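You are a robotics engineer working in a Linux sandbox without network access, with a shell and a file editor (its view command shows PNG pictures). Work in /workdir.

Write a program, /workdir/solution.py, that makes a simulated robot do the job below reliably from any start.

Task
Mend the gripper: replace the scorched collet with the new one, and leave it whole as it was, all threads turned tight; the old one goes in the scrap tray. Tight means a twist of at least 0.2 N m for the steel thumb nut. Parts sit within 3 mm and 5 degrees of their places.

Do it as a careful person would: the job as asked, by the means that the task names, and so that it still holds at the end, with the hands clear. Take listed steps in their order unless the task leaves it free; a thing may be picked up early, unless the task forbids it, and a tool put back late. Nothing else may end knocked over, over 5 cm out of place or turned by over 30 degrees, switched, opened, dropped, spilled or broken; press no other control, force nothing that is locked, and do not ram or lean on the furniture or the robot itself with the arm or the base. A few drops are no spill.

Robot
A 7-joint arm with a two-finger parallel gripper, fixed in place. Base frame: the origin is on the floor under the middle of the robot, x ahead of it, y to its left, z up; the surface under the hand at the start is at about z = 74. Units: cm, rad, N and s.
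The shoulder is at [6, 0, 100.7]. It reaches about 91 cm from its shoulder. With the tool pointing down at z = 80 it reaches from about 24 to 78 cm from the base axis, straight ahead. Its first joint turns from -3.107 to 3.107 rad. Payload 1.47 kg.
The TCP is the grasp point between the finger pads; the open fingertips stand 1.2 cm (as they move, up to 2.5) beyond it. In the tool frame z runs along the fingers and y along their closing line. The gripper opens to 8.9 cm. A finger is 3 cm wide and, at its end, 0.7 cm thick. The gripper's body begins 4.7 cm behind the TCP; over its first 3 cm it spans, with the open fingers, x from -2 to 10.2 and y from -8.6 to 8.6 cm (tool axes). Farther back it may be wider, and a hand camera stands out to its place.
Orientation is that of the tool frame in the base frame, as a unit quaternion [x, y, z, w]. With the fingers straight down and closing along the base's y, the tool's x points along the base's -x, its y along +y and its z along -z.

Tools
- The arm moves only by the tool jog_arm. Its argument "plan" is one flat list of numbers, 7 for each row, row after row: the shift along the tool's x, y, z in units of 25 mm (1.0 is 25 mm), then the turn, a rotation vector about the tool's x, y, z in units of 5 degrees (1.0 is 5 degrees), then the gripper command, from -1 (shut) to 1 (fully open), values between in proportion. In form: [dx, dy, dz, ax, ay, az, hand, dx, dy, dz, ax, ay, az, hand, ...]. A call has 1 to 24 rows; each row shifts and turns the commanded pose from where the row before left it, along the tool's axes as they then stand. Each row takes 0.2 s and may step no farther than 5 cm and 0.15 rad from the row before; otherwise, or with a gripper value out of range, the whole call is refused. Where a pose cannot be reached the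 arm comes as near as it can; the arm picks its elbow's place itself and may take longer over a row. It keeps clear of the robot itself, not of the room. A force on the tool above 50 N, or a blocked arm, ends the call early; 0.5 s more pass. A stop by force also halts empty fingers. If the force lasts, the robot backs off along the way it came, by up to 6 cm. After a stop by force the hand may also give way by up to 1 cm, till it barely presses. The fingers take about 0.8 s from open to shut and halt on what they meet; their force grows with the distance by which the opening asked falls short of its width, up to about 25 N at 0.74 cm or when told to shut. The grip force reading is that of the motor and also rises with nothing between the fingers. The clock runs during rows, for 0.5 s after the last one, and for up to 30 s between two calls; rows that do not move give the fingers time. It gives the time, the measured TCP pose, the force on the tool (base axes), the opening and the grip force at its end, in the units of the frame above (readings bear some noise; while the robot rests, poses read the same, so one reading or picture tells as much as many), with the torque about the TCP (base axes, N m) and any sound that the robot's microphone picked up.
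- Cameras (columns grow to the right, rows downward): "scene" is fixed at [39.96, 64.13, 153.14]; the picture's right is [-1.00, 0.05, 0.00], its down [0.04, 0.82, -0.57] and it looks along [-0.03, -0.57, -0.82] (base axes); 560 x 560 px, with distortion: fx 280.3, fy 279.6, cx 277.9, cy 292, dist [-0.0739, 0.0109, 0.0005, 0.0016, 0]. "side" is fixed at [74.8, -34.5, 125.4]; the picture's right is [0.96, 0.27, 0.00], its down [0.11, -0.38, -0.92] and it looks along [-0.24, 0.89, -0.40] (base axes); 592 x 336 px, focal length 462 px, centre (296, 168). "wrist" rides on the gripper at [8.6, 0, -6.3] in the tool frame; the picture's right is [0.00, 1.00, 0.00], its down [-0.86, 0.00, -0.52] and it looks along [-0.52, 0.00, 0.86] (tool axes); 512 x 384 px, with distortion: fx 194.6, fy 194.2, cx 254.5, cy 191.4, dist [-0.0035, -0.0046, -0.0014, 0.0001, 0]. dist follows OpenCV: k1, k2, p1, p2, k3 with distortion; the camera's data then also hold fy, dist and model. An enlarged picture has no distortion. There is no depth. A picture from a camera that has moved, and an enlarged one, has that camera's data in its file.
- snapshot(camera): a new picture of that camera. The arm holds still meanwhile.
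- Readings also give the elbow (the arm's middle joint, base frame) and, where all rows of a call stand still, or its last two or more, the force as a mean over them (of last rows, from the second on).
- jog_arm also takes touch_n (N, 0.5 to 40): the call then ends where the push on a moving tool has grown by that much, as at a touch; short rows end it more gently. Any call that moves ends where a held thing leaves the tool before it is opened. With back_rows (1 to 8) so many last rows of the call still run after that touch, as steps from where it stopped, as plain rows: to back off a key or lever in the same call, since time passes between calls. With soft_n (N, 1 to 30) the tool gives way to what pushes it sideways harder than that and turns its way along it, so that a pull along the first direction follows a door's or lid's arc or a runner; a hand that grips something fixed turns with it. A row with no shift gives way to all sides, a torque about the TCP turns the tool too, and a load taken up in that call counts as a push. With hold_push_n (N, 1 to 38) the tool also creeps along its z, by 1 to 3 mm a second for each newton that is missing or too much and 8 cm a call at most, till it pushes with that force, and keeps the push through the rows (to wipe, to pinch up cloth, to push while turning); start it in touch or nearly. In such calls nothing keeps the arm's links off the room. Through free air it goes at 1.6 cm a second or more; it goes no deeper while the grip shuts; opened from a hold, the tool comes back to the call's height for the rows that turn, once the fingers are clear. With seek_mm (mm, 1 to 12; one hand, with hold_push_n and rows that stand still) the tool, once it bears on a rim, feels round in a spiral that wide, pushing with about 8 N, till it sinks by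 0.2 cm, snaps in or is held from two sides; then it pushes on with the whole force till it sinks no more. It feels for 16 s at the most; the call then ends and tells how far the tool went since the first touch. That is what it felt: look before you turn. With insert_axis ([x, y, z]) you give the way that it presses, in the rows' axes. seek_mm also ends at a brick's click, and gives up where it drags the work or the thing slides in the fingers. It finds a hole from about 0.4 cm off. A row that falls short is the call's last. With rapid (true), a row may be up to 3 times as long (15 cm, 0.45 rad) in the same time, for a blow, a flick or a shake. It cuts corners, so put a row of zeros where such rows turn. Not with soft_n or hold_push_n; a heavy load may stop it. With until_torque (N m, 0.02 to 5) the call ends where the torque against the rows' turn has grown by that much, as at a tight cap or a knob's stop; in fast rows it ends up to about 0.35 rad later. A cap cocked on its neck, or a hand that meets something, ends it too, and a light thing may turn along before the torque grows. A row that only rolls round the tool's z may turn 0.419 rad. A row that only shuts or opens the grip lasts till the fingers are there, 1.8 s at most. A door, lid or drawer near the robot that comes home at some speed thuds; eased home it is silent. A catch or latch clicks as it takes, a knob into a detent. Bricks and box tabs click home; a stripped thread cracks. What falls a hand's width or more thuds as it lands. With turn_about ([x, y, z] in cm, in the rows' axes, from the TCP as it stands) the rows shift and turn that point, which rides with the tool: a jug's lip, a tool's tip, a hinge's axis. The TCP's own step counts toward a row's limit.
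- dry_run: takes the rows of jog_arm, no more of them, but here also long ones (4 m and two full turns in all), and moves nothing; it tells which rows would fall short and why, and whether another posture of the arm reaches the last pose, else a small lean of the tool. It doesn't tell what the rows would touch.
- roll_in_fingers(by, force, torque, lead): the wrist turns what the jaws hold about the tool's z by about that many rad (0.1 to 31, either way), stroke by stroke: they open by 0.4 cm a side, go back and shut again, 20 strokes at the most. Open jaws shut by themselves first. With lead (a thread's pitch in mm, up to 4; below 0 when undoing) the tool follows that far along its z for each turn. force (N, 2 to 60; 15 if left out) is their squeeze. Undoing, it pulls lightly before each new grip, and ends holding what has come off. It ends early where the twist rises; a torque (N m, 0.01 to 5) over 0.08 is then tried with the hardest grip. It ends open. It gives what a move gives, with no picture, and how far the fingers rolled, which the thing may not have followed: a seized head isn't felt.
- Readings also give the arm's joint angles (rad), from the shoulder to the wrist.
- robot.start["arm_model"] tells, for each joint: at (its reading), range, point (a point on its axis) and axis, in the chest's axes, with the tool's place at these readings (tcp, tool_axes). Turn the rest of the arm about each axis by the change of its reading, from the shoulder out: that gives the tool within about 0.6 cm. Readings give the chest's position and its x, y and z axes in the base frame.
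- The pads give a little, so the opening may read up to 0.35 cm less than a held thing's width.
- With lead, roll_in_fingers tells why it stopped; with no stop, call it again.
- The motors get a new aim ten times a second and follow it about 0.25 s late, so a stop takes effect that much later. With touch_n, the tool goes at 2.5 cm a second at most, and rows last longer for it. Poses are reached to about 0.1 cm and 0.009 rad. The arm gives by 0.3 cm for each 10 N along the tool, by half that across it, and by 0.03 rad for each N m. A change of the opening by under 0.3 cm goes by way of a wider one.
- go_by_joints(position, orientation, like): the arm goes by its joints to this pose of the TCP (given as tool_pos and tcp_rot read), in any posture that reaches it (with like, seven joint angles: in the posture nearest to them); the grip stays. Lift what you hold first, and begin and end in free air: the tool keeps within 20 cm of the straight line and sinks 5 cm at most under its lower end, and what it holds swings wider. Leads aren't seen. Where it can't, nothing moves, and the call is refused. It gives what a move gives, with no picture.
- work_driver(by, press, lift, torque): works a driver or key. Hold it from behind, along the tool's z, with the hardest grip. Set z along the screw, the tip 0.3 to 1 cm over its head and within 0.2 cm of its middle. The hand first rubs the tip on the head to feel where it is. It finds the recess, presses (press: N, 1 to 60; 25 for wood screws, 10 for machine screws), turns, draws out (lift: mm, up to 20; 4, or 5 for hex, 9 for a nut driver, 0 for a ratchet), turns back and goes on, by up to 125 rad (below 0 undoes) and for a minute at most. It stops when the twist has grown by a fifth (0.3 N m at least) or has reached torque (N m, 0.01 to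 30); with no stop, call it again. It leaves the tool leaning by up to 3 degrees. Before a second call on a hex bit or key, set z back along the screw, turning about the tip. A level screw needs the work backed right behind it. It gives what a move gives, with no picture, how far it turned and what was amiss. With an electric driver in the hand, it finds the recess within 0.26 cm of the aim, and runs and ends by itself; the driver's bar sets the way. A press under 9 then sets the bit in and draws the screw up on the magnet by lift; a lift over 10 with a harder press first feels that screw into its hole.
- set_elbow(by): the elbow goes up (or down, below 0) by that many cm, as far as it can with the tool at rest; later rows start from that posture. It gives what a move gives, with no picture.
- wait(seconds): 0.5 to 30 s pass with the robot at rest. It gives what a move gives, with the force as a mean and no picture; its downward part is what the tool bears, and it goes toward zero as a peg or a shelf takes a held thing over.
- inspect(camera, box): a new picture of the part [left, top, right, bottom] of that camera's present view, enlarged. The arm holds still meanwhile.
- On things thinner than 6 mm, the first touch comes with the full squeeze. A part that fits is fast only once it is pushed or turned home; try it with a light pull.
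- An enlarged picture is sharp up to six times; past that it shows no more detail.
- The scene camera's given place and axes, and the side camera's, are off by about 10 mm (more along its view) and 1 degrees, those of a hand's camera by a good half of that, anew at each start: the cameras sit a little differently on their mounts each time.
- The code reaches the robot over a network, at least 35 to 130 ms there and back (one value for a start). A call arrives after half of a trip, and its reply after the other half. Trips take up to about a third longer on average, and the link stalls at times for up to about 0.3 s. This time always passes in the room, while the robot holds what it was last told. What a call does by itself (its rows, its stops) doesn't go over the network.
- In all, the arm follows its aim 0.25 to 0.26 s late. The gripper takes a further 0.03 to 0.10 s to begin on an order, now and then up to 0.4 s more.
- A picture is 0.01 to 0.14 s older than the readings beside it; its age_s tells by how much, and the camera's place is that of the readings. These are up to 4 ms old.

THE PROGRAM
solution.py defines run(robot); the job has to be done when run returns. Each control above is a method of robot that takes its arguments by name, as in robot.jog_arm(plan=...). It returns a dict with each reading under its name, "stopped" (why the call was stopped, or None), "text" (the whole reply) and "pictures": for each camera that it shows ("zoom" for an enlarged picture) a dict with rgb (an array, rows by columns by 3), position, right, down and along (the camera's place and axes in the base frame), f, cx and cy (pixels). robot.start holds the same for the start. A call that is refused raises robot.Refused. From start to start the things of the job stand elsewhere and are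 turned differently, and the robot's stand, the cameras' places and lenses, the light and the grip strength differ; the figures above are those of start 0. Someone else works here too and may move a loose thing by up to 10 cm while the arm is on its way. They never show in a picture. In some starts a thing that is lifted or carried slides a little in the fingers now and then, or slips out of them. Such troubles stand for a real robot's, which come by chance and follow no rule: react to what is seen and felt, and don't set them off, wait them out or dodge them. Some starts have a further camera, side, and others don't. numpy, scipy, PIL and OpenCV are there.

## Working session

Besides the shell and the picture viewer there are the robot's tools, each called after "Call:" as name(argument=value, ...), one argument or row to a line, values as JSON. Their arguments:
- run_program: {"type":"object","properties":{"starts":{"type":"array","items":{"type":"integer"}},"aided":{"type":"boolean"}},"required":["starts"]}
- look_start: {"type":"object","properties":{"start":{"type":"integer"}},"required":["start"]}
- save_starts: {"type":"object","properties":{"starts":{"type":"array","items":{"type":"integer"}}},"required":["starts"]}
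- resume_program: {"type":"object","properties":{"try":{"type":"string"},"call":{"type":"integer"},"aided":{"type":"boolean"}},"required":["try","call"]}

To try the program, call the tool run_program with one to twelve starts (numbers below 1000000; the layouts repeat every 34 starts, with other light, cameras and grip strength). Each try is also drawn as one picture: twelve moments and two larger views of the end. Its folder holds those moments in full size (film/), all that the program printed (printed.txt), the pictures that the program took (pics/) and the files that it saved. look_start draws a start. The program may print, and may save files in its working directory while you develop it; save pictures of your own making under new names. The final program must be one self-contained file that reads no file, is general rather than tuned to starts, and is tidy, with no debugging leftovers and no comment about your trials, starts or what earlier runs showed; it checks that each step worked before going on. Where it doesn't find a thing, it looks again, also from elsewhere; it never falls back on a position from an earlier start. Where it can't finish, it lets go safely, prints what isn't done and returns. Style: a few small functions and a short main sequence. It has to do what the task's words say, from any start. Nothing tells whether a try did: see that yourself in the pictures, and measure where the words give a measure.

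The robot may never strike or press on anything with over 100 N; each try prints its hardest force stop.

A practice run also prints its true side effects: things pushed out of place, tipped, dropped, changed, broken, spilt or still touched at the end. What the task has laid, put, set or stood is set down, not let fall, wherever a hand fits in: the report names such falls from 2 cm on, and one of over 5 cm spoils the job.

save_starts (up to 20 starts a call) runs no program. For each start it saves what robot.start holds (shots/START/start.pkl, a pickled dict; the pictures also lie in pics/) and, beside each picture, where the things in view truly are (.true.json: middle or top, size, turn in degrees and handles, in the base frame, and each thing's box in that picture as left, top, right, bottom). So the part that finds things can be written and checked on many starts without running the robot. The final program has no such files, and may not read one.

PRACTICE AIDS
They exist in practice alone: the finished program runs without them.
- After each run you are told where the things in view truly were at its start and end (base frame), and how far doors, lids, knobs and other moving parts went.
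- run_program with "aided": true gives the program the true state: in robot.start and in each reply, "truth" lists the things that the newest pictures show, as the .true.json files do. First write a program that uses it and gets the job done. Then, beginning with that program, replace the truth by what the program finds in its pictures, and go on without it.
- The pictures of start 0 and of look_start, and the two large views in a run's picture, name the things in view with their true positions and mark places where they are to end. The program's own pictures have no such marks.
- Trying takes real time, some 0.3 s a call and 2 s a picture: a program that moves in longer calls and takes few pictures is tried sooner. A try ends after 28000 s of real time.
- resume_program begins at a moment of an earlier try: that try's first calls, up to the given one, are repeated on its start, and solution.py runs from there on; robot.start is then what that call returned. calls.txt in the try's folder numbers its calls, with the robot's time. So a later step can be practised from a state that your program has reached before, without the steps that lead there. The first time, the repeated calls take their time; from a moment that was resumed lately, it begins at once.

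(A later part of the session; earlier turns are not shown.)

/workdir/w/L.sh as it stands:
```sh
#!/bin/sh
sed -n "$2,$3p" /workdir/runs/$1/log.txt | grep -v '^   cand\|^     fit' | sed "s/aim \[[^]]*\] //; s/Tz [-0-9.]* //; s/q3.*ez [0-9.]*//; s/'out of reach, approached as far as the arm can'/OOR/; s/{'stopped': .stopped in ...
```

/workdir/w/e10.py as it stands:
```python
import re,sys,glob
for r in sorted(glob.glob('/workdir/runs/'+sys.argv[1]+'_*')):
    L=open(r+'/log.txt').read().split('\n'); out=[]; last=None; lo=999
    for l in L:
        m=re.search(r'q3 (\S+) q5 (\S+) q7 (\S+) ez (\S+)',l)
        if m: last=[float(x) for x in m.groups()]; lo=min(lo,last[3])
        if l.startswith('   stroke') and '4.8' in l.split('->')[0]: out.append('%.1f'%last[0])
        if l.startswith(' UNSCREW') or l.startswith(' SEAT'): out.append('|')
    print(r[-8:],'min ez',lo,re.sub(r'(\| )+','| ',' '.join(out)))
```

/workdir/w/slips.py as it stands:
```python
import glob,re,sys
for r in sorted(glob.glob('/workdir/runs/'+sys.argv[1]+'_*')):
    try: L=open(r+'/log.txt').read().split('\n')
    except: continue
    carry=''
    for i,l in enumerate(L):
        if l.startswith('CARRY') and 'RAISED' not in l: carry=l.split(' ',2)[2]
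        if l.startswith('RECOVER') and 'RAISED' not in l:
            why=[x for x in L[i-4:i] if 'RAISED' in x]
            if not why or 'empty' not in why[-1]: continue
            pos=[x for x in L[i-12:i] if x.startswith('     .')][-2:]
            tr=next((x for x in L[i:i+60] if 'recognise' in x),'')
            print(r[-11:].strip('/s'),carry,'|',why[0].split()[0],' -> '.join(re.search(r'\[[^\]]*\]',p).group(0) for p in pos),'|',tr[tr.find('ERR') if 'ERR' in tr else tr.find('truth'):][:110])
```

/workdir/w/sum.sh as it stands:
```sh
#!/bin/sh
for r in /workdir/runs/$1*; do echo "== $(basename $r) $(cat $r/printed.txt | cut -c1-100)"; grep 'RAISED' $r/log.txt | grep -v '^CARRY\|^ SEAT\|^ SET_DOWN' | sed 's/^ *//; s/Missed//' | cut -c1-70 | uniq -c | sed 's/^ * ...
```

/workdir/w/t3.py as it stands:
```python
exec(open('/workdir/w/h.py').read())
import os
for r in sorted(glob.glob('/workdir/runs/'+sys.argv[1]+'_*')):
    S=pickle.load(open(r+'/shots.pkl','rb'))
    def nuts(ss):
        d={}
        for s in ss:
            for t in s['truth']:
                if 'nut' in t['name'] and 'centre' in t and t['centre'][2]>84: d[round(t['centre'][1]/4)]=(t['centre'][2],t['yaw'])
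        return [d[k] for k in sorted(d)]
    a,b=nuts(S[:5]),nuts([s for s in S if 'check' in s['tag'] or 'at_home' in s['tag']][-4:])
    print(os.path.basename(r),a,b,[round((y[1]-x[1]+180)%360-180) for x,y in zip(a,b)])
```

Call:
run_program(
  starts=[182,183,184,185,186,187,188,189,190,191,192,193],
  aided=true,
)

```text
start 182: the program ran to its end; ended at 1284 s after 684 calls; force stops 0; side effects: none; picture: runs/028_start182/film.png
truly, at the start (base frame, cm): collet middle [60.5, -9.6, 81.8], turned -90.0 degrees; new collet middle [43.2, -14.1, 76.0], turned 162.0 degrees; collet middle [60.5, -16.8, 81.8], turned -90.0 degrees; collet middle [60.5, -20.4, 81.8], turned -90.0 degrees; silver keeper plate middle [60.5, -15.0, 80.6], turned -90.0 degrees; black stripper plate middle [60.5, -15.0, 83.4], turned -90.0 degrees; white spacer middle [60.5, -6.2, 82.0], turned -90.0 degrees; white spacer middle [60.5, -23.8, 82.0], turned -90.0 degrees; steel thumb nut middle [60.5, -6.2, 84.5], turned -90.0 degrees; steel thumb nut middle [60.5, -23.8, 84.5], turned -90.0 degrees; scorched collet middle [60.5, -13.2, 81.8], turned -90.0 degrees; scrap top [52.4, 12.0, 74.4], turned -52.0 degrees; scrap tray middle [52.4, 12.0, 75.5], turned -52.0 degrees
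truly, at the end (base frame, cm): collet middle [60.5, -9.6, 81.8], turned -90.0 degrees; new collet middle [60.5, -13.3, 81.8], turned -87.0 degrees; collet middle [60.5, -16.8, 81.8], turned -90.0 degrees; collet middle [60.5, -20.4, 81.8], turned -90.0 degrees; silver keeper plate middle [60.5, -15.1, 80.6], turned -90.0 degrees; black stripper plate middle [60.6, -15.0, 83.4], turned -90.0 degrees; white spacer middle [60.5, -6.2, 82.0], turned -89.0 degrees; white spacer middle [60.5, -23.9, 82.0], turned -90.0 degrees; steel thumb nut middle [60.5, -6.2, 84.5], turned -86.0 degrees; steel thumb nut middle [60.5, -23.8, 84.5], turned -150.0 degrees; scorched collet middle [52.5, 11.9, 76.4], turned -165.0 degrees; scrap top [52.4, 12.0, 74.4], turned -52.0 degrees; scrap tray middle [52.4, 12.0, 75.5], turned -52.0 degrees

start 183: the program ran to its end; ended at 1410 s after 754 calls; force stops 0; side effects: none; picture: runs/028_start183/film.png
truly, at the start (base frame, cm): collet middle [60.5, -9.6, 81.8], turned -90.0 degrees; new collet middle [71.0, -37.8, 76.0], turned -165.0 degrees; collet middle [60.5, -16.8, 81.8], turned -90.0 degrees; collet middle [60.5, -20.4, 81.8], turned -90.0 degrees; silver keeper plate middle [60.5, -15.0, 80.6], turned -90.0 degrees; black stripper plate middle [60.5, -15.0, 83.4], turned -90.0 degrees; white spacer middle [60.5, -23.8, 82.0], turned -90.0 degrees; steel thumb nut middle [60.5, -6.2, 84.5], turned -90.0 degrees; steel thumb nut middle [60.5, -23.8, 84.5], turned -90.0 degrees; scorched collet middle [60.5, -13.2, 81.8], turned -90.0 degrees; scrap top [54.9, 9.9, 74.4], turned -66.0 degrees; scrap tray middle [54.9, 9.9, 75.5], turned -66.0 degrees
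truly, at the end (base frame, cm): collet middle [60.5, -9.6, 81.8], turned -90.0 degrees; new collet middle [60.5, -13.2, 81.8], turned 135.0 degrees; collet middle [60.5, -16.8, 81.8], turned -90.0 degrees; collet middle [60.5, -20.4, 81.8], turned -90.0 degrees; silver keeper plate middle [60.6, -15.0, 80.6], turned -90.0 degrees; black stripper plate middle [60.5, -15.0, 83.4], turned -90.0 degrees; white spacer middle [60.5, -6.1, 82.0], turned -89.0 degrees; white spacer middle [60.6, -23.7, 82.0], turned -37.0 degrees; steel thumb nut middle [60.5, -6.2, 84.5], turned -89.0 degrees; steel thumb nut middle [60.5, -23.8, 84.5], turned -161.0 degrees; scorched collet middle [55.0, 9.8, 76.4], turned 11.0 degrees; scrap top [54.9, 9.9, 74.4], turned -66.0 degrees; scrap tray middle [54.9, 9.9, 75.5], turned -66.0 degrees

start 184: the program ran to its end; ended at 1335 s after 667 calls; force stops 0; side effects: none; picture: runs/028_start184/film.png
truly, at the start (base frame, cm): collet middle [60.2, 32.5, 81.8], turned -45.0 degrees; new collet middle [84.3, 13.2, 76.0], turned 47.0 degrees; collet middle [65.3, 27.4, 81.8], turned -45.0 degrees; collet middle [67.8, 24.8, 81.8], turned -45.0 degrees; silver keeper plate middle [64.0, 28.6, 80.6], turned -45.0 degrees; black stripper plate middle [64.0, 28.6, 83.4], turned -45.0 degrees; white spacer middle [70.2, 22.4, 82.0], turned -45.0 degrees; steel thumb nut middle [57.8, 34.9, 84.5], turned -45.0 degrees; steel thumb nut middle [70.2, 22.4, 84.5], turned -45.0 degrees; scorched collet middle [62.7, 29.9, 81.8], turned -45.0 degrees; scrap top [45.3, 42.8, 74.4], turned -82.0 degrees
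truly, at the end (base frame, cm): collet middle [60.2, 32.4, 81.8], turned -45.0 degrees; new collet middle [62.8, 29.9, 81.8], turned -6.0 degrees; collet middle [65.3, 27.4, 81.8], turned -45.0 degrees; collet middle [67.8, 24.8, 81.8], turned -45.0 degrees; silver keeper plate middle [64.0, 28.6, 80.6], turned -45.0 degrees; black stripper plate middle [64.1, 28.6, 83.4], turned -45.0 degrees; white spacer middle [70.3, 22.4, 82.0], turned -45.0 degrees; steel thumb nut middle [57.8, 34.9, 84.5], turned -48.0 degrees; steel thumb nut middle [70.2, 22.4, 84.5], turned -112.0 degrees; scorched collet middle [45.4, 42.8, 76.4], turned 47.0 degrees; scrap top [45.3, 42.8, 74.4], turned -82.0 degrees; scrap tray middle [45.3, 42.8, 75.5], turned -82.0 degrees

start 185: the program ran to its end; ended at 1430 s after 731 calls; force stops 0; side effects: none; picture: runs/028_start185/film.png
truly, at the start (base frame, cm): collet middle [53.1, 46.6, 81.8], turned -45.0 degrees; new collet middle [44.1, 33.2, 76.0], turned 82.0 degrees; collet middle [58.2, 41.5, 81.8], turned -45.0 degrees; collet middle [60.7, 39.0, 81.8], turned -45.0 degrees; silver keeper plate middle [56.9, 42.8, 80.6], turned -45.0 degrees; black stripper plate middle [56.9, 42.8, 83.4], turned -45.0 degrees; white spacer middle [50.7, 49.0, 82.0], turned -45.0 degrees; white spacer middle [63.1, 36.6, 82.0], turned -45.0 degrees; steel thumb nut middle [50.7, 49.0, 84.5], turned -45.0 degrees; steel thumb nut middle [63.1, 36.6, 84.5], turned -45.0 degrees; scorched collet middle [55.6, 44.1, 81.8], turned -45.0 degrees; scrap top [43.9, 60.9, 74.4], turned -51.0 degrees
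truly, at the end (base frame, cm): collet middle [53.1, 46.6, 81.8], turned -45.0 degrees; new collet middle [55.7, 44.1, 81.8], turned 177.0 degrees; collet middle [58.2, 41.5, 81.8], turned -45.0 degrees; collet middle [60.8, 39.0, 81.8], turned -45.0 degrees; silver keeper plate middle [56.9, 42.7, 80.6], turned -45.0 degrees; black stripper plate middle [57.0, 42.8, 83.4], turned -45.0 degrees; white spacer middle [50.6, 49.0, 82.0], turned -44.0 degrees; white spacer middle [63.2, 36.5, 82.0], turned -45.0 degrees; steel thumb nut middle [50.7, 49.0, 84.5], turned -65.0 degrees; steel thumb nut middle [63.1, 36.6, 84.5], turned -119.0 degrees; scorched collet middle [44.2, 61.2, 76.4], turned -131.0 degrees; scrap top [44.0, 60.9, 74.4], turned -51.0 degrees; scrap tray middle [44.0, 60.9, 75.5], turned -51.0 degrees

start 186: the program ran to its end; ended at 1323 s after 681 calls; force stops 0; side effects: none; picture: runs/028_start186/film.png
truly, at the start (base frame, cm): collet middle [60.5, -14.6, 81.8], turned -90.0 degrees; new collet middle [73.5, -39.1, 76.0], turned 134.0 degrees; collet middle [60.5, -21.8, 81.8], turned -90.0 degrees; collet middle [60.5, -25.4, 81.8], turned -90.0 degrees; silver keeper plate middle [60.5, -20.0, 80.6], turned -90.0 degrees; black stripper plate middle [60.5, -20.0, 83.4], turned -90.0 degrees; white spacer middle [60.5, -11.2, 82.0], turned -90.0 degrees; white spacer middle [60.5, -28.8, 82.0], turned -90.0 degrees; steel thumb nut middle [60.5, -11.2, 84.5], turned -90.0 degrees; steel thumb nut middle [60.5, -28.8, 84.5], turned -90.0 degrees; scorched collet middle [60.5, -18.2, 81.8], turned -90.0 degrees; scrap top [60.2, 4.7, 74.4], turned -97.0 degrees; scrap tray middle [60.2, 4.7, 75.5],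 turned -97.0 degrees
truly, at the end (base frame, cm): collet middle [60.5, -14.6, 81.8], turned -90.0 degrees; new collet middle [60.5, -18.2, 81.8], turned 74.0 degrees; collet middle [60.5, -21.8, 81.8], turned -90.0 degrees; collet middle [60.5, -25.4, 81.8], turned -90.0 degrees; silver keeper plate middle [60.5, -20.0, 80.6], turned -90.0 degrees; black stripper plate middle [60.5, -20.0, 83.4], turned -90.0 degrees; white spacer middle [60.5, -11.2, 82.0], turned -90.0 degrees; white spacer middle [60.6, -28.7, 82.0], turned -90.0 degrees; steel thumb nut middle [60.5, -11.2, 84.5], turned -93.0 degrees; steel thumb nut middle [60.5, -28.8, 84.5], turned -155.0 degrees; scorched collet middle [60.5, 4.6, 76.4], turned 5.0 degrees; scrap top [60.2, 4.7, 74.4], turned -97.0 degrees; scrap tray middle [60.2, 4.7, 75.5], turned -97.0 degrees; leaflet middle [89.7, -17.9, 87.3], turned -94.0 degrees

start 187: the program ran to its end; ended at 1501 s after 783 calls; force stops 0; side effects: none; picture: runs/028_start187/film.png
truly, at the start (base frame, cm): collet middle [60.5, -9.6, 81.8], turned -90.0 degrees; new collet middle [71.0, -37.5, 76.0], turned 162.0 degrees; collet middle [60.5, -16.8, 81.8], turned -90.0 degrees; collet middle [60.5, -20.4, 81.8], turned -90.0 degrees; silver keeper plate middle [60.5, -15.0, 80.6], turned -90.0 degrees; black stripper plate middle [60.5, -15.0, 83.4], turned -90.0 degrees; white spacer middle [60.5, -6.2, 82.0], turned -90.0 degrees; white spacer middle [60.5, -23.8, 82.0], turned -90.0 degrees; steel thumb nut middle [60.5, -6.2, 84.5], turned -90.0 degrees; steel thumb nut middle [60.5, -23.8, 84.5], turned -90.0 degrees; scorched collet middle [60.5, -13.2, 81.8], turned -90.0 degrees; scrap top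 [63.0, 12.9, 74.4], turned -54.0 degrees
truly, at the end (base frame, cm): collet middle [60.5, -9.6, 81.8], turned -90.0 degrees; new collet middle [60.5, -13.2, 81.8], turned -77.0 degrees; collet middle [60.5, -16.8, 81.8], turned -90.0 degrees; collet middle [60.5, -20.4, 81.8], turned -90.0 degrees; silver keeper plate middle [60.5, -15.0, 80.6], turned -90.0 degrees; black stripper plate middle [60.6, -14.9, 83.4], turned -90.0 degrees; white spacer middle [60.5, -6.2, 82.0], turned -90.0 degrees; white spacer middle [60.5, -23.8, 82.0], turned -68.0 degrees; steel thumb nut middle [60.5, -6.2, 84.5], turned -94.0 degrees; steel thumb nut middle [60.5, -23.8, 84.5], turned -175.0 degrees; scorched collet middle [63.0, 12.9, 76.4], turned -167.0 degrees; scrap top [63.0, 12.9, 74.4], turned -54.0 degrees; scrap tray middle [63.0, 12.9, 75.5], turned -54.0 degrees

start 188: the program ran to its end; ended at 1455 s after 725 calls; force stops 0; side effects: none; picture: runs/028_start188/film.png
truly, at the start (base frame, cm): collet middle [56.6, 36.0, 81.8], turned -45.0 degrees; new collet middle [84.2, 23.1, 76.0], turned 138.0 degrees; collet middle [61.7, 30.9, 81.8], turned -45.0 degrees; collet middle [64.3, 28.4, 81.8], turned -45.0 degrees; silver keeper plate middle [60.5, 32.2, 80.6], turned -45.0 degrees; black stripper plate middle [60.5, 32.2, 83.4], turned -45.0 degrees; white spacer middle [54.2, 38.4, 82.0], turned -45.0 degrees; white spacer middle [66.7, 26.0, 82.0], turned -45.0 degrees; steel thumb nut middle [54.2, 38.4, 84.5], turned -45.0 degrees; steel thumb nut middle [66.7, 26.0, 84.5], turned -45.0 degrees; scorched collet middle [59.2, 33.4, 81.8], turned -45.0 degrees; scrap top [46.9, 56.8, 74.4], turned -53.0 degrees
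truly, at the end (base frame, cm): collet middle [56.6, 36.0, 81.8], turned -45.0 degrees; new collet middle [59.2, 33.4, 81.8], turned -48.0 degrees; collet middle [61.7, 30.9, 81.8], turned -45.0 degrees; collet middle [64.3, 28.4, 81.8], turned -45.0 degrees; silver keeper plate middle [60.4, 32.2, 80.6], turned -45.0 degrees; black stripper plate middle [60.5, 32.2, 83.4], turned -45.0 degrees; white spacer middle [54.2, 38.4, 82.0], turned 143.0 degrees; white spacer middle [66.7, 26.0, 82.0], turned -5.0 degrees; steel thumb nut middle [54.2, 38.4, 84.5], turned -55.0 degrees; steel thumb nut middle [66.7, 25.9, 84.5], turned -123.0 degrees; scorched collet middle [46.1, 56.3, 76.4], turned -126.0 degrees; scrap top [46.9, 56.8, 74.4], turned -53.0 degrees; scrap tray middle [46.9, 56.8, 75.5], turned -53.0 degrees

start 189: the program ran to its end; ended at 1542 s after 750 calls; force stops 0; side effects: none; picture: runs/028_start189/film.png
truly, at the start (base frame, cm): collet middle [19.6, 60.5, 81.8], turned 0.0 degrees; new collet middle [45.0, 53.2, 76.0], turned 135.0 degrees; collet middle [26.8, 60.5, 81.8], turned 0.0 degrees; collet middle [30.4, 60.5, 81.8], turned 0.0 degrees; silver keeper plate middle [25.0, 60.5, 80.6], turned 0.0 degrees; black stripper plate middle [25.0, 60.5, 83.4], turned 0.0 degrees; white spacer middle [33.8, 60.5, 82.0], turned 0.0 degrees; steel thumb nut middle [16.2, 60.5, 84.5], turned 0.0 degrees; steel thumb nut middle [33.8, 60.5, 84.5], turned 0.0 degrees; scorched collet middle [23.2, 60.5, 81.8], turned 0.0 degrees; scrap top [1.9, 61.0, 74.4], turned -1.0 degrees; scrap tray middle [1.9, 61.0, 75.5], turned -1.0 degrees
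truly, at the end (base frame, cm): collet middle [19.6, 60.5, 81.8], turned 0.0 degrees; new collet middle [23.2, 60.6, 81.8], turned 81.0 degrees; collet middle [26.8, 60.5, 81.8], turned 0.0 degrees; collet middle [30.4, 60.5, 81.8], turned 0.0 degrees; silver keeper plate middle [25.0, 60.5, 80.6], turned 0.0 degrees; black stripper plate middle [25.1, 60.5, 83.4], turned 0.0 degrees; white spacer middle [33.8, 60.5, 82.0], turned 0.0 degrees; steel thumb nut middle [16.2, 60.5, 84.5], turned 24.0 degrees; steel thumb nut middle [33.8, 60.5, 84.5], turned -147.0 degrees; scorched collet middle [2.0, 60.9, 76.4], turned 94.0 degrees; scrap top [1.5, 61.2, 74.4], turned -1.0 degrees; scrap tray middle [1.5, 61.2, 75.5], turned -1.0 degrees

start 190: the program ran to its end; ended at 1288 s after 671 calls; force stops 0; side effects: none; picture: runs/028_start190/film.png
truly, at the start (base frame, cm): collet middle [60.5, -9.6, 81.8], turned -90.0 degrees; new collet middle [71.6, -12.2, 76.0], turned 85.0 degrees; collet middle [60.5, -16.8, 81.8], turned -90.0 degrees; collet middle [60.5, -20.4, 81.8], turned -90.0 degrees; silver keeper plate middle [60.5, -15.0, 80.6], turned -90.0 degrees; black stripper plate middle [60.5, -15.0, 83.4], turned -90.0 degrees; white spacer middle [60.5, -23.8, 82.0], turned -90.0 degrees; steel thumb nut middle [60.5, -6.2, 84.5], turned -90.0 degrees; steel thumb nut middle [60.5, -23.8, 84.5], turned -90.0 degrees; scorched collet middle [60.5, -13.2, 81.8], turned -90.0 degrees; scrap top [55.2, 9.3, 74.4], turned -83.0 degrees; scrap tray middle [55.2, 9.3, 75.5], turned -83.0 degrees
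truly, at the end (base frame, cm): collet middle [60.5, -9.6, 81.8], turned -90.0 degrees; new collet middle [60.5, -13.2, 81.8], turned 28.0 degrees; collet middle [60.5, -16.8, 81.8], turned -90.0 degrees; collet middle [60.5, -20.4, 81.8], turned -90.0 degrees; silver keeper plate middle [60.5, -14.9, 80.6], turned -90.0 degrees; black stripper plate middle [60.6, -15.0, 83.4], turned -90.0 degrees; white spacer middle [60.6, -6.2, 82.0], turned -50.0 degrees; white spacer middle [60.5, -23.8, 82.0], turned -89.0 degrees; steel thumb nut middle [60.5, -6.2, 84.5], turned -85.0 degrees; steel thumb nut middle [60.5, -23.8, 84.5], turned -178.0 degrees; scorched collet middle [55.2, 9.4, 76.4], turned 11.0 degrees; scrap top [55.2, 9.3, 74.4], turned -83.0 degrees; scrap tray middle [55.2, 9.3, 75.5], turned -83.0 degrees; leaflet middle [90.3, -9.7, 87.3], turned -85.0 degrees

start 191: the program ran to its end; ended at 1463 s after 718 calls; force stops 0; side effects: none; picture: runs/028_start191/film.png
truly, at the start (base frame, cm): collet middle [24.6, 60.5, 81.8], turned 0.0 degrees; new collet middle [37.0, 45.0, 76.0], turned 176.0 degrees; collet middle [31.8, 60.5, 81.8], turned 0.0 degrees; collet middle [35.4, 60.5, 81.8], turned 0.0 degrees; silver keeper plate middle [30.0, 60.5, 80.6], turned 0.0 degrees; black stripper plate middle [30.0, 60.5, 83.4], turned 0.0 degrees; white spacer middle [21.2, 60.5, 82.0], turned 0.0 degrees; white spacer middle [38.8, 60.5, 82.0], turned 0.0 degrees; steel thumb nut middle [21.2, 60.5, 84.5], turned 0.0 degrees; steel thumb nut middle [38.8, 60.5, 84.5], turned 0.0 degrees; scorched collet middle [28.2, 60.5, 81.8], turned 0.0 degrees; scrap top [7.9, 69.6, 74.4], turned -20.0 degrees; scrap tray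 middle [7.9, 69.6, 75.5], turned -20.0 degrees
truly, at the end (base frame, cm): collet middle [24.6, 60.5, 81.8], turned 0.0 degrees; new collet middle [28.2, 60.5, 81.8], turned 120.0 degrees; collet middle [31.8, 60.5, 81.8], turned 0.0 degrees; collet middle [35.4, 60.5, 81.8], turned 0.0 degrees; silver keeper plate middle [30.0, 60.5, 80.6], turned 0.0 degrees; black stripper plate middle [30.1, 60.5, 83.4], turned 0.0 degrees; white spacer middle [21.2, 60.5, 82.0], turned -1.0 degrees; white spacer middle [38.8, 60.5, 82.0], turned -1.0 degrees; steel thumb nut middle [21.2, 60.5, 84.5], turned -12.0 degrees; steel thumb nut middle [38.8, 60.5, 84.5], turned -58.0 degrees; scorched collet middle [8.8, 69.2, 76.4], turned 88.0 degrees; scrap top [7.9, 69.6, 74.4], turned -20.0 degrees; scrap tray middle [7.9, 69.6, 75.5], turned -20.0 degrees

start 192: the program ran to its end; ended at 1457 s after 716 calls; force stops 0; side effects: none; picture: runs/028_start192/film.png
truly, at the start (base frame, cm): collet middle [60.2, 39.5, 81.8], turned -45.0 degrees; new collet middle [55.7, 29.8, 76.0], turned 82.0 degrees; collet middle [65.3, 34.4, 81.8], turned -45.0 degrees; collet middle [67.8, 31.9, 81.8], turned -45.0 degrees; silver keeper plate middle [64.0, 35.7, 80.6], turned -45.0 degrees; black stripper plate middle [64.0, 35.7, 83.4], turned -45.0 degrees; white spacer middle [70.2, 29.5, 82.0], turned -45.0 degrees; steel thumb nut middle [57.8, 41.9, 84.5], turned -45.0 degrees; steel thumb nut middle [70.2, 29.5, 84.5], turned -45.0 degrees; scorched collet middle [62.7, 37.0, 81.8], turned -45.0 degrees; scrap top [42.8, 54.5, 74.4], turned -46.0 degrees
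truly, at the end (base frame, cm): collet middle [60.2, 39.5, 81.8], turned -45.0 degrees; new collet middle [62.7, 37.0, 81.8], turned -49.0 degrees; collet middle [65.3, 34.4, 81.8], turned -45.0 degrees; collet middle [67.8, 31.9, 81.8], turned -45.0 degrees; silver keeper plate middle [64.0, 35.7, 80.6], turned -45.0 degrees; black stripper plate middle [64.0, 35.8, 83.4], turned -45.0 degrees; white spacer middle [57.8, 41.9, 82.0], turned -45.0 degrees; white spacer middle [70.3, 29.4, 82.0], turned -158.0 degrees; steel thumb nut middle [57.8, 41.9, 84.5], turned -46.0 degrees; steel thumb nut middle [70.2, 29.5, 84.5], turned -115.0 degrees; scorched collet middle [42.8, 54.5, 76.4], turned -124.0 degrees; scrap top [42.8, 54.5, 74.4], turned -46.0 degrees; scrap tray middle [42.8, 54.5, 75.5], turned -46.0 degrees

start 193: the program ran to its end; ended at 1419 s after 740 calls; force stops 0; side effects: none; picture: runs/028_start193/film.png
truly, at the start (base frame, cm): collet middle [60.5, -14.6, 81.8], turned -90.0 degrees; new collet middle [44.1, -24.2, 76.0], turned 23.0 degrees; collet middle [60.5, -21.8, 81.8], turned -90.0 degrees; collet middle [60.5, -25.4, 81.8], turned -90.0 degrees; silver keeper plate middle [60.5, -20.0, 80.6], turned -90.0 degrees; black stripper plate middle [60.5, -20.0, 83.4], turned -90.0 degrees; white spacer middle [60.5, -11.2, 82.0], turned -90.0 degrees; steel thumb nut middle [60.5, -11.2, 84.5], turned -90.0 degrees; steel thumb nut middle [60.5, -28.8, 84.5], turned -90.0 degrees; scorched collet middle [60.5, -18.2, 81.8], turned -90.0 degrees; scrap top [60.3, 3.7, 74.4], turned -83.0 degrees; scrap tray middle [60.3, 3.7, 75.5], turned -83.0 degrees
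truly, at the end (base frame, cm): collet middle [60.5, -14.6, 81.8], turned -90.0 degrees; new collet middle [60.5, -18.2, 81.8], turned -41.0 degrees; collet middle [60.5, -21.8, 81.8], turned -90.0 degrees; collet middle [60.5, -25.4, 81.8], turned -90.0 degrees; silver keeper plate middle [60.5, -20.0, 80.6], turned -90.0 degrees; black stripper plate middle [60.6, -20.0, 83.4], turned -90.0 degrees; white spacer middle [60.5, -11.2, 82.0], turned -90.0 degrees; steel thumb nut middle [60.5, -11.2, 84.5], turned -96.0 degrees; steel thumb nut middle [60.5, -28.8, 84.5], turned -167.0 degrees; scorched collet middle [60.1, 3.6, 76.4], turned 4.0 degrees; scrap top [60.3, 3.7, 74.4], turned -83.0 degrees; scrap tray middle [60.3, 3.7, 75.5], turned -83.0 degrees
```

```bash
cd /workdir && w/sum.sh 028; python3 w/slips.py 028; python3 w/e10.py 028; for r in runs/028*; do echo -n "$(grep -c UNWIND $r/log.txt) "; done; echo; python3 w/t3.py 028
```

```text
== 028_start182 
 seats 7 gauges 7 maxq3 q3 2.049 reach 0
2.40 2.40 2.39 2.39 0.23 1.59 0.64 0.25 1.59 0.20 1.59 0.23 1.59 0.03 1.60 0.26 1.59 0.01 1.60 
== 028_start183 
1 TAKE RAISED ('the fingers are empty');1 HAUL RAISED ('the fingers are empty');1 FEEL RAISED ('the fingers are empty');1 TAKE RAISED ('the fingers are empty'); seats 8 gauges 9 maxq3 q3 2.011 reach 0
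2.40 2.40 2.36 2.40 0.26 1.58 0.28 1.60 0.28 1.58 0.11 1.59 0.28 1.58 0.20 1.59 
== 028_start184 
 seats 7 gauges 7 maxq3 q3 1.407 reach 0
2.41 2.40 2.39 2.39 0.25 1.59 0.16 1.59 0.26 1.59 0.03 1.59 0.31 1.60 0.06 1.59 
== 028_start185 
1 HAUL RAISED ('the fingers are empty');1 FEEL RAISED ('the fingers are empty');1 TAKE RAISED ('the fingers are empty'); seats 8 gauges 7 maxq3 q3 1.049 reach 0
2.40 2.40 2.38 2.40 0.28 1.59 0.56 1.59 0.29 1.58 0.30 1.58 0.31 1.58 0.01 1.59 
== 028_start186 
 seats 7 gauges 7 maxq3 q3 2.066 reach 0
2.40 2.40 2.37 2.39 0.24 1.59 1.00 0.26 1.59 0.04 1.59 0.26 1.59 0.01 1.60 0.31 1.59 0.02 1.59 
== 028_start187 
2 HAUL RAISED ('the fingers are empty');1 TAKE RAISED ('the fingers are empty'); seats 7 gauges 8 maxq3 q3 1.585 reach 0
2.40 2.40 2.40 2.39 0.36 1.59 0.82 0.38 1.59 0.32 1.58 0.38 1.60 0.39 1.60 0.38 1.58 0.47 1.60 
== 028_start188 
2 HAUL RAISED ('the fingers are empty'); seats 8 gauges 7 maxq3 q3 1.311 reach 0
2.41 2.40 2.40 2.40 0.35 1.59 0.61 0.51 1.60 0.17 1.59 2.40 0.30 1.58 0.03 1.60 0.35 1.59 
== 028_start189 
2 HAUL RAISED ('the fingers are empty');1 TAKE RAISED ('something is in the way'); seats 7 gauges 7 maxq3 q3 1.508 reach 0
2.40 2.40 2.39 2.39 0.33 1.58 0.64 0.37 1.58 0.17 1.59 0.37 1.59 0.36 1.59 0.40 1.59 0.03 1.59 
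== 028_start190 
 seats 7 gauges 7 maxq3 q3 1.995 reach 0
2.40 2.40 2.40 2.40 0.18 1.59 0.94 0.22 1.60 0.45 1.58 0.23 1.59 0.39 1.59 0.24 1.59 0.51 1.60 
== 028_start191 
 seats 7 gauges 7 maxq3 q3 1.222 reach 0
2.40 2.40 2.40 2.40 2.40 1.13 2.40 0.13 1.60 0.41 1.59 0.31 1.59 0.42 1.59 0.34 1.60 2.40 2.41 2.40 2.40 0.40 1.59 
== 028_start192 
2 HAUL RAISED ('the fingers are empty');1 FEEL RAISED ('the fingers are empty');1 TAKE RAISED ('the fingers are empty'); seats 8 gauges 8 maxq3 q3 1.703 reach 0
2.40 2.40 2.39 2.39 0.32 1.59 0.33 1.59 0.35 1.59 0.21 1.59 0.33 1.59 0.23 1.58 
== 028_start193 
1 HAUL RAISED ('the fingers are empty');1 TAKE RAISED ('the fingers are empty'); seats 7 gauges 7 maxq3 q3 2.016 reach 0
2.40 2.40 2.40 2.40 0.31 1.59 0.75 0.34 1.59 0.25 1.59 0.36 1.59 0.17 1.59 0.37 1.59 0.23 1.60 
28_start183 new collet seat | TAKE [ 71.13 -37.83  78.3 ] -> [ 71.13 -37.84  78.31] | truth [([77.6, -44.9, 76.0], -167.0, 0)] (0.0s)
28_start183 keeper plate seat | HAUL [ 41.51 -50.43  82.15] -> [ 48.1  -37.6   82.31] | truth [([43.7, -46.9, 74.4], -90.0, 0)] (0.3s)
28_start183 spacer seat | FEEL [ 33.84 -34.43  76.79] -> [ 33.99 -34.39  81.32] | ERR [-0.11  0.16  0.01] yaw -79.0 tilt 0 (0.0s)
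28_start185 thumb nut seat | HAUL [48.08 19.76 81.74] -> [47.79 27.68 81.75] | ERR [-0.04 -0.03  0.09] yaw 114.0 tilt 180 (0.0s)
28_start185 thumb nut seat | FEEL [47.81 29.26 76.95] -> [47.67 29.2  80.66] | ERR [-0.15 -0.08  0.09] yaw 115.0 tilt 180 (0.0s)
28_start187 thumb nut park | HAUL [ 50.3  -23.94  81.89] -> [ 37.65 -29.47  82.04] | truth [([60.5, -6.2, 84.5], -90.0, 0), ([38.0, -29.3, 74.7], 128.0, 0)] (0.0s)
28_start187 thumb nut park | HAUL [ 37.94 -16.92  81.15] -> [ 37.96 -16.92  81.16] | truth [([38.0, -16.9, 74.7], 138.0, 0), ([37.4, -29.5, 74.7], 125.0, 0)] (0.0s)
28_start187 thumb nut park | TAKE [ 38.07 -16.97  76.55] -> [ 38.07 -16.97  76.55] | truth [([43.3, -16.5, 74.7], 138.0, 0), ([37.4, -29.5, 74.7], 125.0, 0)] (0.0s)
28_start188 new collet seat | HAUL [83.84 23.01 84.45] -> [61.14 45.17 84.37] | truth [([70.1, 38.4, 76.0], 174.0, 0)] (0.0s)
28_start188 spacer seat | HAUL [50.78  8.42 82.29] -> [47.1  31.32 82.33] | truth [([48.3, 28.5, 75.0], -82.0, 0), ([25.1, 32.0, 75.0], -120.0, 0)] (0.0s)
28_start189 thumb nut park | HAUL [16.24 60.5  89.76] -> [16.34 50.49 89.77] | truth [([12.6, 67.7, 74.7], -44.0, 0), ([-10.6, 47.9, 74.7], -59.0, 0)] (0.0s)
28_start189 spacer park | HAUL [16.21 60.44 89.65] -> [16.25 50.4  89.6 ] | truth [([-1.4, 48.0, 75.0], -81.0, 0)] (0.0s)
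28_start192 stripper plate park | HAUL [56.96 28.6  82.11] -> [33.95 33.9  82.15] | ERR [ 0.02  0.02 -0.  ] yaw -45.0 tilt 0 (0.2s)
28_start192 spacer seat | HAUL [48.41 24.39 82.26] -> [61.79 22.7  82.28] | truth [([56.4, 22.2, 74.7], 12.0, 90)] (0.0s)
28_start192 stripper plate seat | FEEL [33.86 33.79 76.4 ] -> [33.93 33.81 80.97] | ERR [-0.02 -0.02 -0.  ] yaw -43.0 tilt 0 (0.2s)
28_start193 keeper plate park | HAUL [ 50.51 -20.16  82.22] -> [ 46.18 -39.79  82.14] | truth [([49.6, -30.4, 74.4], -90.0, 0)] (0.3s)
28_start193 thumb nut seat | TAKE [ 35.34 -31.95  76.82] -> [ 35.36 -31.96  76.72] | truth [([60.5, -11.2, 84.6], -180.0, 0), ([37.0, -25.4, 74.7], 119.0, 0)] (0.0s)
start182 min ez 115.9 | 0.3 0.3 0.3 0.3 0.3 0.3 0.3 0.3 | 1.0 1.0 1.0 1.0 1.0 1.0 1.0 1.0 | 0.0 0.0 0.0 0.0 -0.0 -0.0 -0.0 | -1.2 -1.2 -1.2 -1.2 -1.2 -1.2 -1.2
start183 min ez 105.37 | 0.3 0.3 0.3 0.3 0.3 0.3 0.3 0.3 | 0.3 0.3 0.3 0.3 0.3 0.3 0.3 0.3 | -0.6 -0.6 -0.6 -0.6 -0.6 -0.6 -0.6 | -0.8 -0.8 -0.8 -0.8 -0.7 -0.7 -0.7
start184 min ez 108.43 | 0.6 0.6 0.5 0.5 0.5 0.5 0.5 0.5 | 0.8 0.8 0.8 0.8 0.8 0.7 0.7 0.7 | -0.7 -0.6 -0.6 -0.6 -0.6 -0.7 -0.6 | -0.5 -0.5 -0.5 -0.4 -0.5 -0.4 -0.4
start185 min ez 110.71 | 0.8 0.8 0.8 0.8 0.8 0.7 0.7 0.7 | 1.0 0.9 0.9 0.9 0.9 0.9 0.9 0.9 | -0.6 -0.6 -0.6 -0.6 -0.6 -0.6 -0.6 | -0.3 -0.3 -0.3 -0.3 -0.3 -0.3 -0.3
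start186 min ez 110.72 | 0.9 0.9 0.8 0.8 0.8 0.8 0.8 0.8 | 0.9 0.9 0.9 0.9 0.9 0.9 0.8 0.8 | -0.6 -0.6 -0.6 -0.6 -0.6 -0.6 -0.6 | -0.8 -0.8 -0.8 -0.8 -0.8 -0.8 -0.8
start187 min ez 111.44 | 1.1 1.1 1.1 1.1 1.1 1.0 1.1 1.0 | 1.2 1.2 1.2 1.2 1.2 1.2 1.2 1.2 | -0.5 -0.5 -0.5 -0.5 -0.5 -0.5 -0.5 | -0.1 -0.2 -0.1 -0.2 -0.2 -0.2 -0.2
start188 min ez 108.19 | 0.7 0.7 0.7 0.7 0.7 0.7 0.7 0.7 | 1.1 1.1 1.1 1.1 1.1 1.1 1.1 1.1 | -1.0 -0.9 -1.0 -1.0 -1.0 -0.9 -1.0 | -0.8 -0.8 -0.8 -0.8 -0.8 -0.8 -0.8
start189 min ez 110.41 | 0.8 0.8 0.8 0.8 0.8 0.8 0.8 0.7 | 0.9 0.9 0.9 0.9 0.9 0.9 0.9 0.9 | -0.3 -0.3 -0.3 -0.3 -0.3 -0.3 -0.3 | -1.1 -1.1 -1.0 -1.1 -1.1 -1.1 -1.1
start190 min ez 114.65 | 0.3 0.3 0.3 0.3 0.3 0.3 0.3 0.3 | 0.3 0.3 0.3 0.3 0.3 0.3 0.3 0.3 | -1.2 -1.1 -1.1 -1.1 -1.1 -1.1 -1.1 | -0.6 -0.6 -0.6 -0.6 -0.6 -0.6 -0.6
start191 min ez 109.73 | 0.6 0.6 0.6 0.6 0.6 0.6 0.6 0.6 | 1.1 1.1 1.0 1.0 1.0 1.0 1.0 1.0 | -0.8 -0.8 -0.8 -0.8 -0.8 -0.7 -0.8 | -0.2 -0.2 -0.2 -0.2 -0.2 -0.2 -0.2
start192 min ez 97.88 | 0.4 0.4 0.4 0.4 0.4 0.4 0.4 0.4 | 0.6 0.6 0.6 0.6 0.6 0.6 0.6 0.6 | -0.4 -0.4 -0.4 -0.4 -0.4 -0.3 -0.3 | -0.7 -0.6 -0.6 -0.6 -0.7 -0.7 -0.7
start193 min ez 113.44 | 1.3 1.3 1.3 1.3 1.3 1.3 1.3 1.3 | 0.3 0.3 0.3 0.3 0.3 0.3 0.3 0.3 | -0.7 -0.7 -0.6 -0.6 -0.7 -0.6 -0.7 | -0.8 -0.8 -0.8 -0.8 -0.8 -0.8 -0.8
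11 9 6 9 10 9 8 10 5 9 11 10 
028_start182 [(84.5, -90.0), (84.5, -90.0)] [(84.5, -150.0), (84.5, -86.0)] [-60, 4]
028_start183 [(84.5, -90.0), (84.5, -90.0)] [(84.5, -161.0), (84.5, -89.0)] [-71, 1]
028_start184 [(84.5, -45.0), (84.5, -45.0)] [(84.5, -112.0), (84.5, -48.0)] [-67, -3]
028_start185 [(84.5, -45.0), (84.5, -45.0)] [(84.5, -119.0), (84.5, -65.0)] [-74, -20]
028_start186 [(84.5, -90.0), (84.5, -90.0)] [(84.5, -155.0), (84.5, -93.0)] [-65, -3]
028_start187 [(84.5, -90.0), (84.5, -90.0)] [(84.5, -175.0), (84.5, -94.0)] [-85, -4]
028_start188 [(84.5, -45.0), (84.5, -45.0)] [(84.5, -123.0), (84.5, -55.0)] [-78, -10]
028_start189 [(84.5, 0.0)] [(84.5, -147.0)] [-147]
028_start190 [(84.5, -90.0), (84.5, -90.0)] [(84.5, -178.0), (84.5, -85.0)] [-88, 5]
028_start191 [(84.5, 0.0)] [(84.5, -58.0)] [-58]
028_start192 [(84.5, -45.0), (84.5, -45.0)] [(84.5, -115.0), (84.5, -46.0)] [-70, -1]
028_start193 [(84.5, -90.0), (84.5, -90.0)] [(84.5, -167.0), (84.5, -96.0)] [-77, -6]
```

```bash
cd /workdir && for r in 191 188; do echo == $r; awk '/^TIGHTEN_NUTS/{p=1} /^CHECK/{p=0} p' runs/028_start$r/log.txt | grep -B1 '   stroke' | grep -v '^--' | paste - - | sed 's/aim \[[^]]*\]//; s/q3.*ez [0-9.]*//; s/{.stopped.: .stopped in row \([0-9]*\).*}/STOP \1/' | cut -c1-200; done; grep -n "ez 9[0-9]\.\|ez 10[0-3]\." runs/028_start192/log.txt | cut -c1-200
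```

```text
== 191
     . 1065.5 [21.25 60.5  86.46][ 6.9  0.  -0.1]  F [1.8, -2.1, -0.6] Tz 0.01 w 2.68 19.8  	   stroke thumb nut 2.4 0.11 -> 2.40 z 86.46 (0.0s)
     . 1086.9 [38.79 60.51 86.56][-7.   0.1  0.1]  F [-0.7, -0.4, 0.2] Tz -0.01 w 2.6 19.9  	   stroke thumb nut 2.4 0.11 -> 2.40 z 86.56 (0.0s)
     . 1109.2 [21.19 60.49 86.54][ 7.1 -0.   0.1]  F [-0.3, -0.3, -0.1] Tz 0.06 w 2.61 20.1  	   stroke thumb nut 2.4 0.11 -> 2.40 z 86.54 (0.0s)
     . 1131.7 [38.77 60.5  86.64][-7.   0.1  0.2]  F [0.2, 3.0, -0.5] Tz 0.02 w 2.61 19.8  	   stroke thumb nut 2.4 0.11 -> 2.40 z 86.64 (0.0s)
     . 1156.1 [21.25 60.48 86.57][7.2 0.2 0.2]  F [1.0, 0.7, 0.0] Tz 0.04 w 2.64 20.2  	   stroke thumb nut 2.4 0.11 -> 2.40 z 86.57 (0.0s)
     . 1175.2 [38.8  60.44 86.6 ][65.7  0.2 -0. ]  F [-0.2, 0.0, -0.9] Tz -0.01 w 2.65 19.7  STOP 12	   stroke thumb nut 2.4 0.11 -> 1.13 z 86.60 (0.0s)
     . 1196.8 [21.24 60.5  86.5 ][7.3 0.1 0. ]  F [0.4, 0.2, 0.8] Tz 0.06 w 2.63 19.4  	   stroke thumb nut 2.4 0.11 -> 2.40 z 86.50 (0.0s)
     . 1212.8 [38.83 60.5  86.53][122.6  -0.1   0.1]  F [0.2, -0.3, -1.5] Tz -0.16 w 2.61 20.3  STOP 4	   stroke thumb nut 2.4 0.11 -> 0.13 z 86.53 (0.0s)
     . 1221.5 [38.85 60.49 86.57][15.9 -0.   0.1]  F [-0.8, -2.2, -0.7] Tz 0.14 w 2.69 19.6  	   stroke thumb nut 1.6 0.11 -> 1.60 z 86.57 (0.0s)
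     . 1238.6 [21.23 60.49 86.52][121.1   0.2   0.1]  F [-0.4, -0.7, 1.1] Tz 0.01 w 2.66 19.5  STOP 7	   stroke thumb nut 2.4 0.11 -> 0.41 z 86.52 (0.0s)
     . 1246.1 [21.17 60.45 86.52][30.7  0.1  0. ]  F [-1.2, -2.6, -0.4] Tz 0.2 w 2.66 19.8  	   stroke thumb nut 1.6 0.11 -> 1.59 z 86.52 (0.0s)
     . 1263.3 [38.83 60.49 86.48][112.7   0.1   0.1]  F [-0.6, -0.2, -0.3] Tz -0.12 w 2.62 20.0  STOP 5	   stroke thumb nut 2.4 0.11 -> 0.31 z 86.48 (0.0s)
     . 1270.9 [38.85 60.5  86.5 ][16.4 -0.1 -0.2]  F [0.9, -0.5, 0.0] Tz 0.17 w 2.67 20.0  	   stroke thumb nut 1.6 0.11 -> 1.59 z 86.50 (0.0s)
     . 1293.5 [21.22 60.52 86.52][120.8  -0.1   0.1]  F [0.1, -0.3, 0.4] Tz 0.02 w 2.64 19.9  STOP 7	   stroke thumb nut 2.4 0.11 -> 0.42 z 86.52 (0.0s)
     . 1301.0 [21.23 60.51 86.52][30.6  0.1  0. ]  F [1.7, -0.7, -0.2] Tz 0.24 w 2.64 19.8  	   stroke thumb nut 1.6 0.11 -> 1.59 z 86.52 (0.0s)
     . 1318.2 [38.83 60.45 86.52][110.9  -0.1  -0.2]  F [0.7, 0.5, 0.3] Tz 0.01 w 2.61 19.8  STOP 6	   stroke thumb nut 2.4 0.11 -> 0.34 z 86.52 (0.0s)
     . 1325.7 [38.91 60.52 86.46][15.7 -0.2 -0.3]  F [1.6, -2.4, 0.3] Tz 0.24 w 2.63 19.6  	   stroke thumb nut 1.6 0.11 -> 1.60 z 86.46 (0.0s)
     . 1348.2 [21.22 60.5  86.5 ][6.9 0.1 0. ]  F [1.2, -3.2, 1.1] Tz -0.04 w 2.65 19.7  	   stroke thumb nut 2.4 0.11 -> 2.40 z 86.50 (0.0s)
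     . 1371.4 [38.82 60.46 86.53][-7.6  0.2  0.1]  F [0.2, -1.8, -0.1] Tz -0.04 w 2.61 19.7  	   stroke thumb nut 2.4 0.11 -> 2.41 z 86.53 (0.0s)
     . 1395.5 [21.22 60.49 86.51][7.1 0.3 0. ]  F [0.0, 1.9, -2.8] Tz -0.07 w 2.64 19.9  	   stroke thumb nut 2.4 0.11 -> 2.40 z 86.51 (0.0s)
     . 1417.2 [38.86 60.49 86.53][-7.1  0.2  0.1]  F [0.0, 0.7, -0.4] Tz 0.03 w 2.66 20.0  	   stroke thumb nut 2.4 0.11 -> 2.40 z 86.53 (0.0s)
     . 1434.9 [21.23 60.5  86.35][121.6  -0.1   0.2]  F [-0.8, -0.5, 0.0] Tz -0.02 w 2.61 19.6  STOP 7	   stroke thumb nut 2.4 0.11 -> 0.40 z 86.35 (0.0s)
     . 1442.4 [21.28 60.54 86.55][30.5 -0.1  0.2]  F [1.1, 1.0, 0.0] Tz 0.25 w 2.65 19.9  	   stroke thumb nut 1.6 0.11 -> 1.59 z 86.55 (0.0s)
== 188
     . 1177.2 [54.29 38.35 86.5 ][-30.7   0.2   0.2]  F [4.8, -1.7, -0.7] Tz 0.03 w 2.66 28.0  	   stroke thumb nut 2.4 0.11 -> 2.41 z 86.50 (0.0s)
     . 1196.4 [66.73 25.91 86.44][-45.9   0.3   0. ]  F [3.0, -1.6, -0.7] Tz 0.02 w 2.63 27.7  	   stroke thumb nut 2.4 0.11 -> 2.40 z 86.44 (0.0s)
     . 1218.0 [54.17 38.41 86.59][-29.9   0.6   0.1]  F [0.1, 3.3, -0.5] Tz 0.1 w 2.61 28.1  	   stroke thumb nut 2.4 0.11 -> 2.40 z 86.59 (0.0s)
     . 1240.2 [66.68 25.93 86.48][-45.4  -0.1   0.2]  F [3.1, 1.2, 0.4] Tz 0.11 w 2.66 28.2  	   stroke thumb nut 2.4 0.11 -> 2.40 z 86.48 (0.0s)
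     . 1259.5 [54.23 38.4  86.58][87.4 -0.2  0.2]  F [-0.6, 0.4, 1.3] Tz -0.18 w 2.6 27.0  STOP 6	   stroke thumb nut 2.4 0.11 -> 0.35 z 86.58 (0.0s)
     . 1267.1 [54.3  38.39 86.52][-7.   0.2 -0.1]  F [0.6, -0.1, -0.4] Tz -0.09 w 2.62 28.3  	   stroke thumb nut 1.6 0.11 -> 1.59 z 86.52 (0.0s)
     . 1285.6 [66.67 25.94 86.57][57.2 -0.3 -0. ]  F [0.2, -0.2, 0.1] Tz -0.15 w 2.58 27.8  STOP 8	   stroke thumb nut 2.4 0.11 -> 0.61 z 86.57 (0.0s)
     . 1303.3 [54.24 38.39 86.58][78.2 -0.3  0. ]  F [-0.1, -0.1, 0.7] Tz -0.05 w 2.64 28.3  STOP 8	   stroke thumb nut 2.4 0.11 -> 0.51 z 86.58 (0.0s)
     . 1310.9 [54.12 38.4  86.54][-7.3  0.1  0.1]  F [0.2, -0.5, 0.3] Tz 0.0 w 2.65 28.2  	   stroke thumb nut 1.6 0.11 -> 1.60 z 86.54 (0.0s)
     . 1326.6 [66.68 25.93 86.54][82.   0.1  0.1]  F [-0.2, -0.3, -0.1] Tz -0.1 w 2.6 28.2  STOP 4	   stroke thumb nut 2.4 0.11 -> 0.17 z 86.54 (0.0s)
     . 1334.4 [66.71 25.92 86.62][-22.3   0.    0.1]  F [0.1, -0.6, 2.0] Tz 0.26 w 2.67 27.8  	   stroke thumb nut 1.6 0.11 -> 1.59 z 86.62 (0.0s)
     . 1357.3 [54.26 38.38 86.53][-30.    0.1   0.1]  F [0.6, 0.7, -0.4] Tz 0.08 w 2.69 28.0  	   stroke thumb nut 2.4 0.11 -> 2.40 z 86.53 (0.0s)
     . 1372.8 [66.71 26.07 86.58][74.8  0.   0. ]  F [1.0, 0.1, 0.1] Tz -0.12 w 2.61 28.0  STOP 5	   stroke thumb nut 2.4 0.11 -> 0.30 z 86.58 (0.0s)
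     . 1380.3 [66.7  25.94 86.53][-21.8   0.1   0.1]  F [1.0, -0.7, -0.1] Tz 0.25 w 2.64 27.5  	   stroke thumb nut 1.6 0.11 -> 1.58 z 86.53 (0.0s)
     . 1399.7 [54.22 38.47 86.55][105.8   0.4   0.1]  F [-0.4, 0.1, 0.3] Tz 0.11 w 2.64 27.7  STOP 3	   stroke thumb nut 2.4 0.11 -> 0.03 z 86.55 (0.0s)
     . 1407.5 [54.2  38.4  86.48][-7.6  0.1  0.1]  F [0.4, -0.1, 0.1] Tz 0.06 w 2.65 27.3  	   stroke thumb nut 1.6 0.11 -> 1.60 z 86.48 (0.0s)
     . 1425.3 [66.67 25.94 86.56][72.  -0.2  0.1]  F [-0.7, 0.0, 0.0] Tz -0.08 w 2.62 27.4  STOP 6	   stroke thumb nut 2.4 0.11 -> 0.35 z 86.56 (0.0s)
     . 1432.8 [66.69 25.95 86.55][-22.1   0.   -0. ]  F [0.0, -1.4, 0.0] Tz 0.26 w 2.62 27.3  	   stroke thumb nut 1.6 0.11 -> 1.59 z 86.55 (0.0s)
698:     . 842.1 [47.3  26.62 82.69][-61.4 -64.2  -0.1] aim [ 0.01 -0.12 -0.26] F [-0.8, 0.0, 0.8] Tz -0.01 w 1.47 28.3 q3 -1.372 q5 0.422 q7 1.62 ez 100.99 
699:     . 845.1 [47.3  26.56 77.13][-61.2 -64.2  -0.2] aim [ 0.01 -0.06 -0.18] F [1.4, 0.1, 0.1] Tz 0.0 w 1.47 27.6 q3 -1.292 q5 0.476 q7 1.681 ez 98.37 
701:     . 847.8 [47.34 26.57 76.45][-61.3 -64.3  -0.2] aim [0. 0. 0.] F [0.1, 0.5, 0.5] Tz 0.02 w 1.47 28.1 q3 -1.281 q5 0.478 q7 1.691 ez 97.88 {'stopped': "stopped in row 10: touch; the commanded p
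702:     . 849.2 [47.33 26.57 76.45][-61.2 -64.2  -0.2] aim [0. 0. 0.] F [-1.3, -0.5, 0.7] Tz -0.02 w 1.47 27.7 q3 -1.279 q5 0.476 q7 1.693 ez 97.88 {'stopped': "stopped in row 4: touch; the commanded
705:     . 850.6 [47.33 26.57 76.45][-61.4 -64.2  -0.1] aim [0. 0. 0.] F [0.5, -0.6, -0.1] Tz -0.02 w 2.99 0.0 q3 -1.279 q5 0.476 q7 1.691 ez 97.88 
706:     . 853.4 [47.35 26.6  89.87][-61.2 -64.2  -0.2] aim [-0.02 -0.03  0.13] F [0.2, 0.4, 0.4] Tz -0.02 w 2.99 0.1 q3 -1.485 q5 0.351 q7 1.538 ez 103.53 
709:     . 855.0 [47.37 26.6  89.98][-61.3 -64.3  -0.2] aim [-0.04 -0.03  0.02] F [0.3, -0.6, -0.2] Tz 0.01 w 2.99 0.1 q3 -1.487 q5 0.351 q7 1.536 ez 103.53 
```

```bash
cd /workdir && for r in runs/0*; do [ -f $r/log.txt ] && grep -o "w 2\.6[0-9]* [0-9.]*" $r/log.txt | awk -v r=${r##*start} '{s+=$3;n++} END{if(n>5) printf "%s:%.1f\n", r, s/n}'; done | sort -t: -k1 -n -u | sort -t: -k2 -n | tr '\n' ' '; cat > solution.py <<'E'
def run(robot):
    r = robot.jog_arm(plan=[0,0,0,0,0,0,-1]*8)
    print('grip', r['grasp_force'], r['gripper_width'])
E
```

```text
191:19.9 11:20.9 21:20.9 193:21.9 4:21.9 7:21.9 102:22.9 5:23.0 3:23.8 112:23.9 187:23.9 8:24.8 0:24.9 185:25.9 189:25.9 109:26.9 110:26.9 111:26.9 182:26.9 33:27.8 103:27.9 104:27.9 105:27.9 106:27.9 107:27.9 108:27.9 10:27.9 113:27.9 12:27.9 13:27.9 14:27.9 15:27.9 16:27.9 17:27.9 183:27.9 184:27.9 186:27.9 188:27.9 18:27.9 190:27.9 192:27.9 19:27.9 1:27.9 20:27.9 22:27.9 23:27.9 24:27.9 25:27.9 26:27.9 28:27.9 29:27.9 2:27.9 30:27.9 31:27.9 32:27.9 6:27.9 9:27.9 27:28.1 
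```

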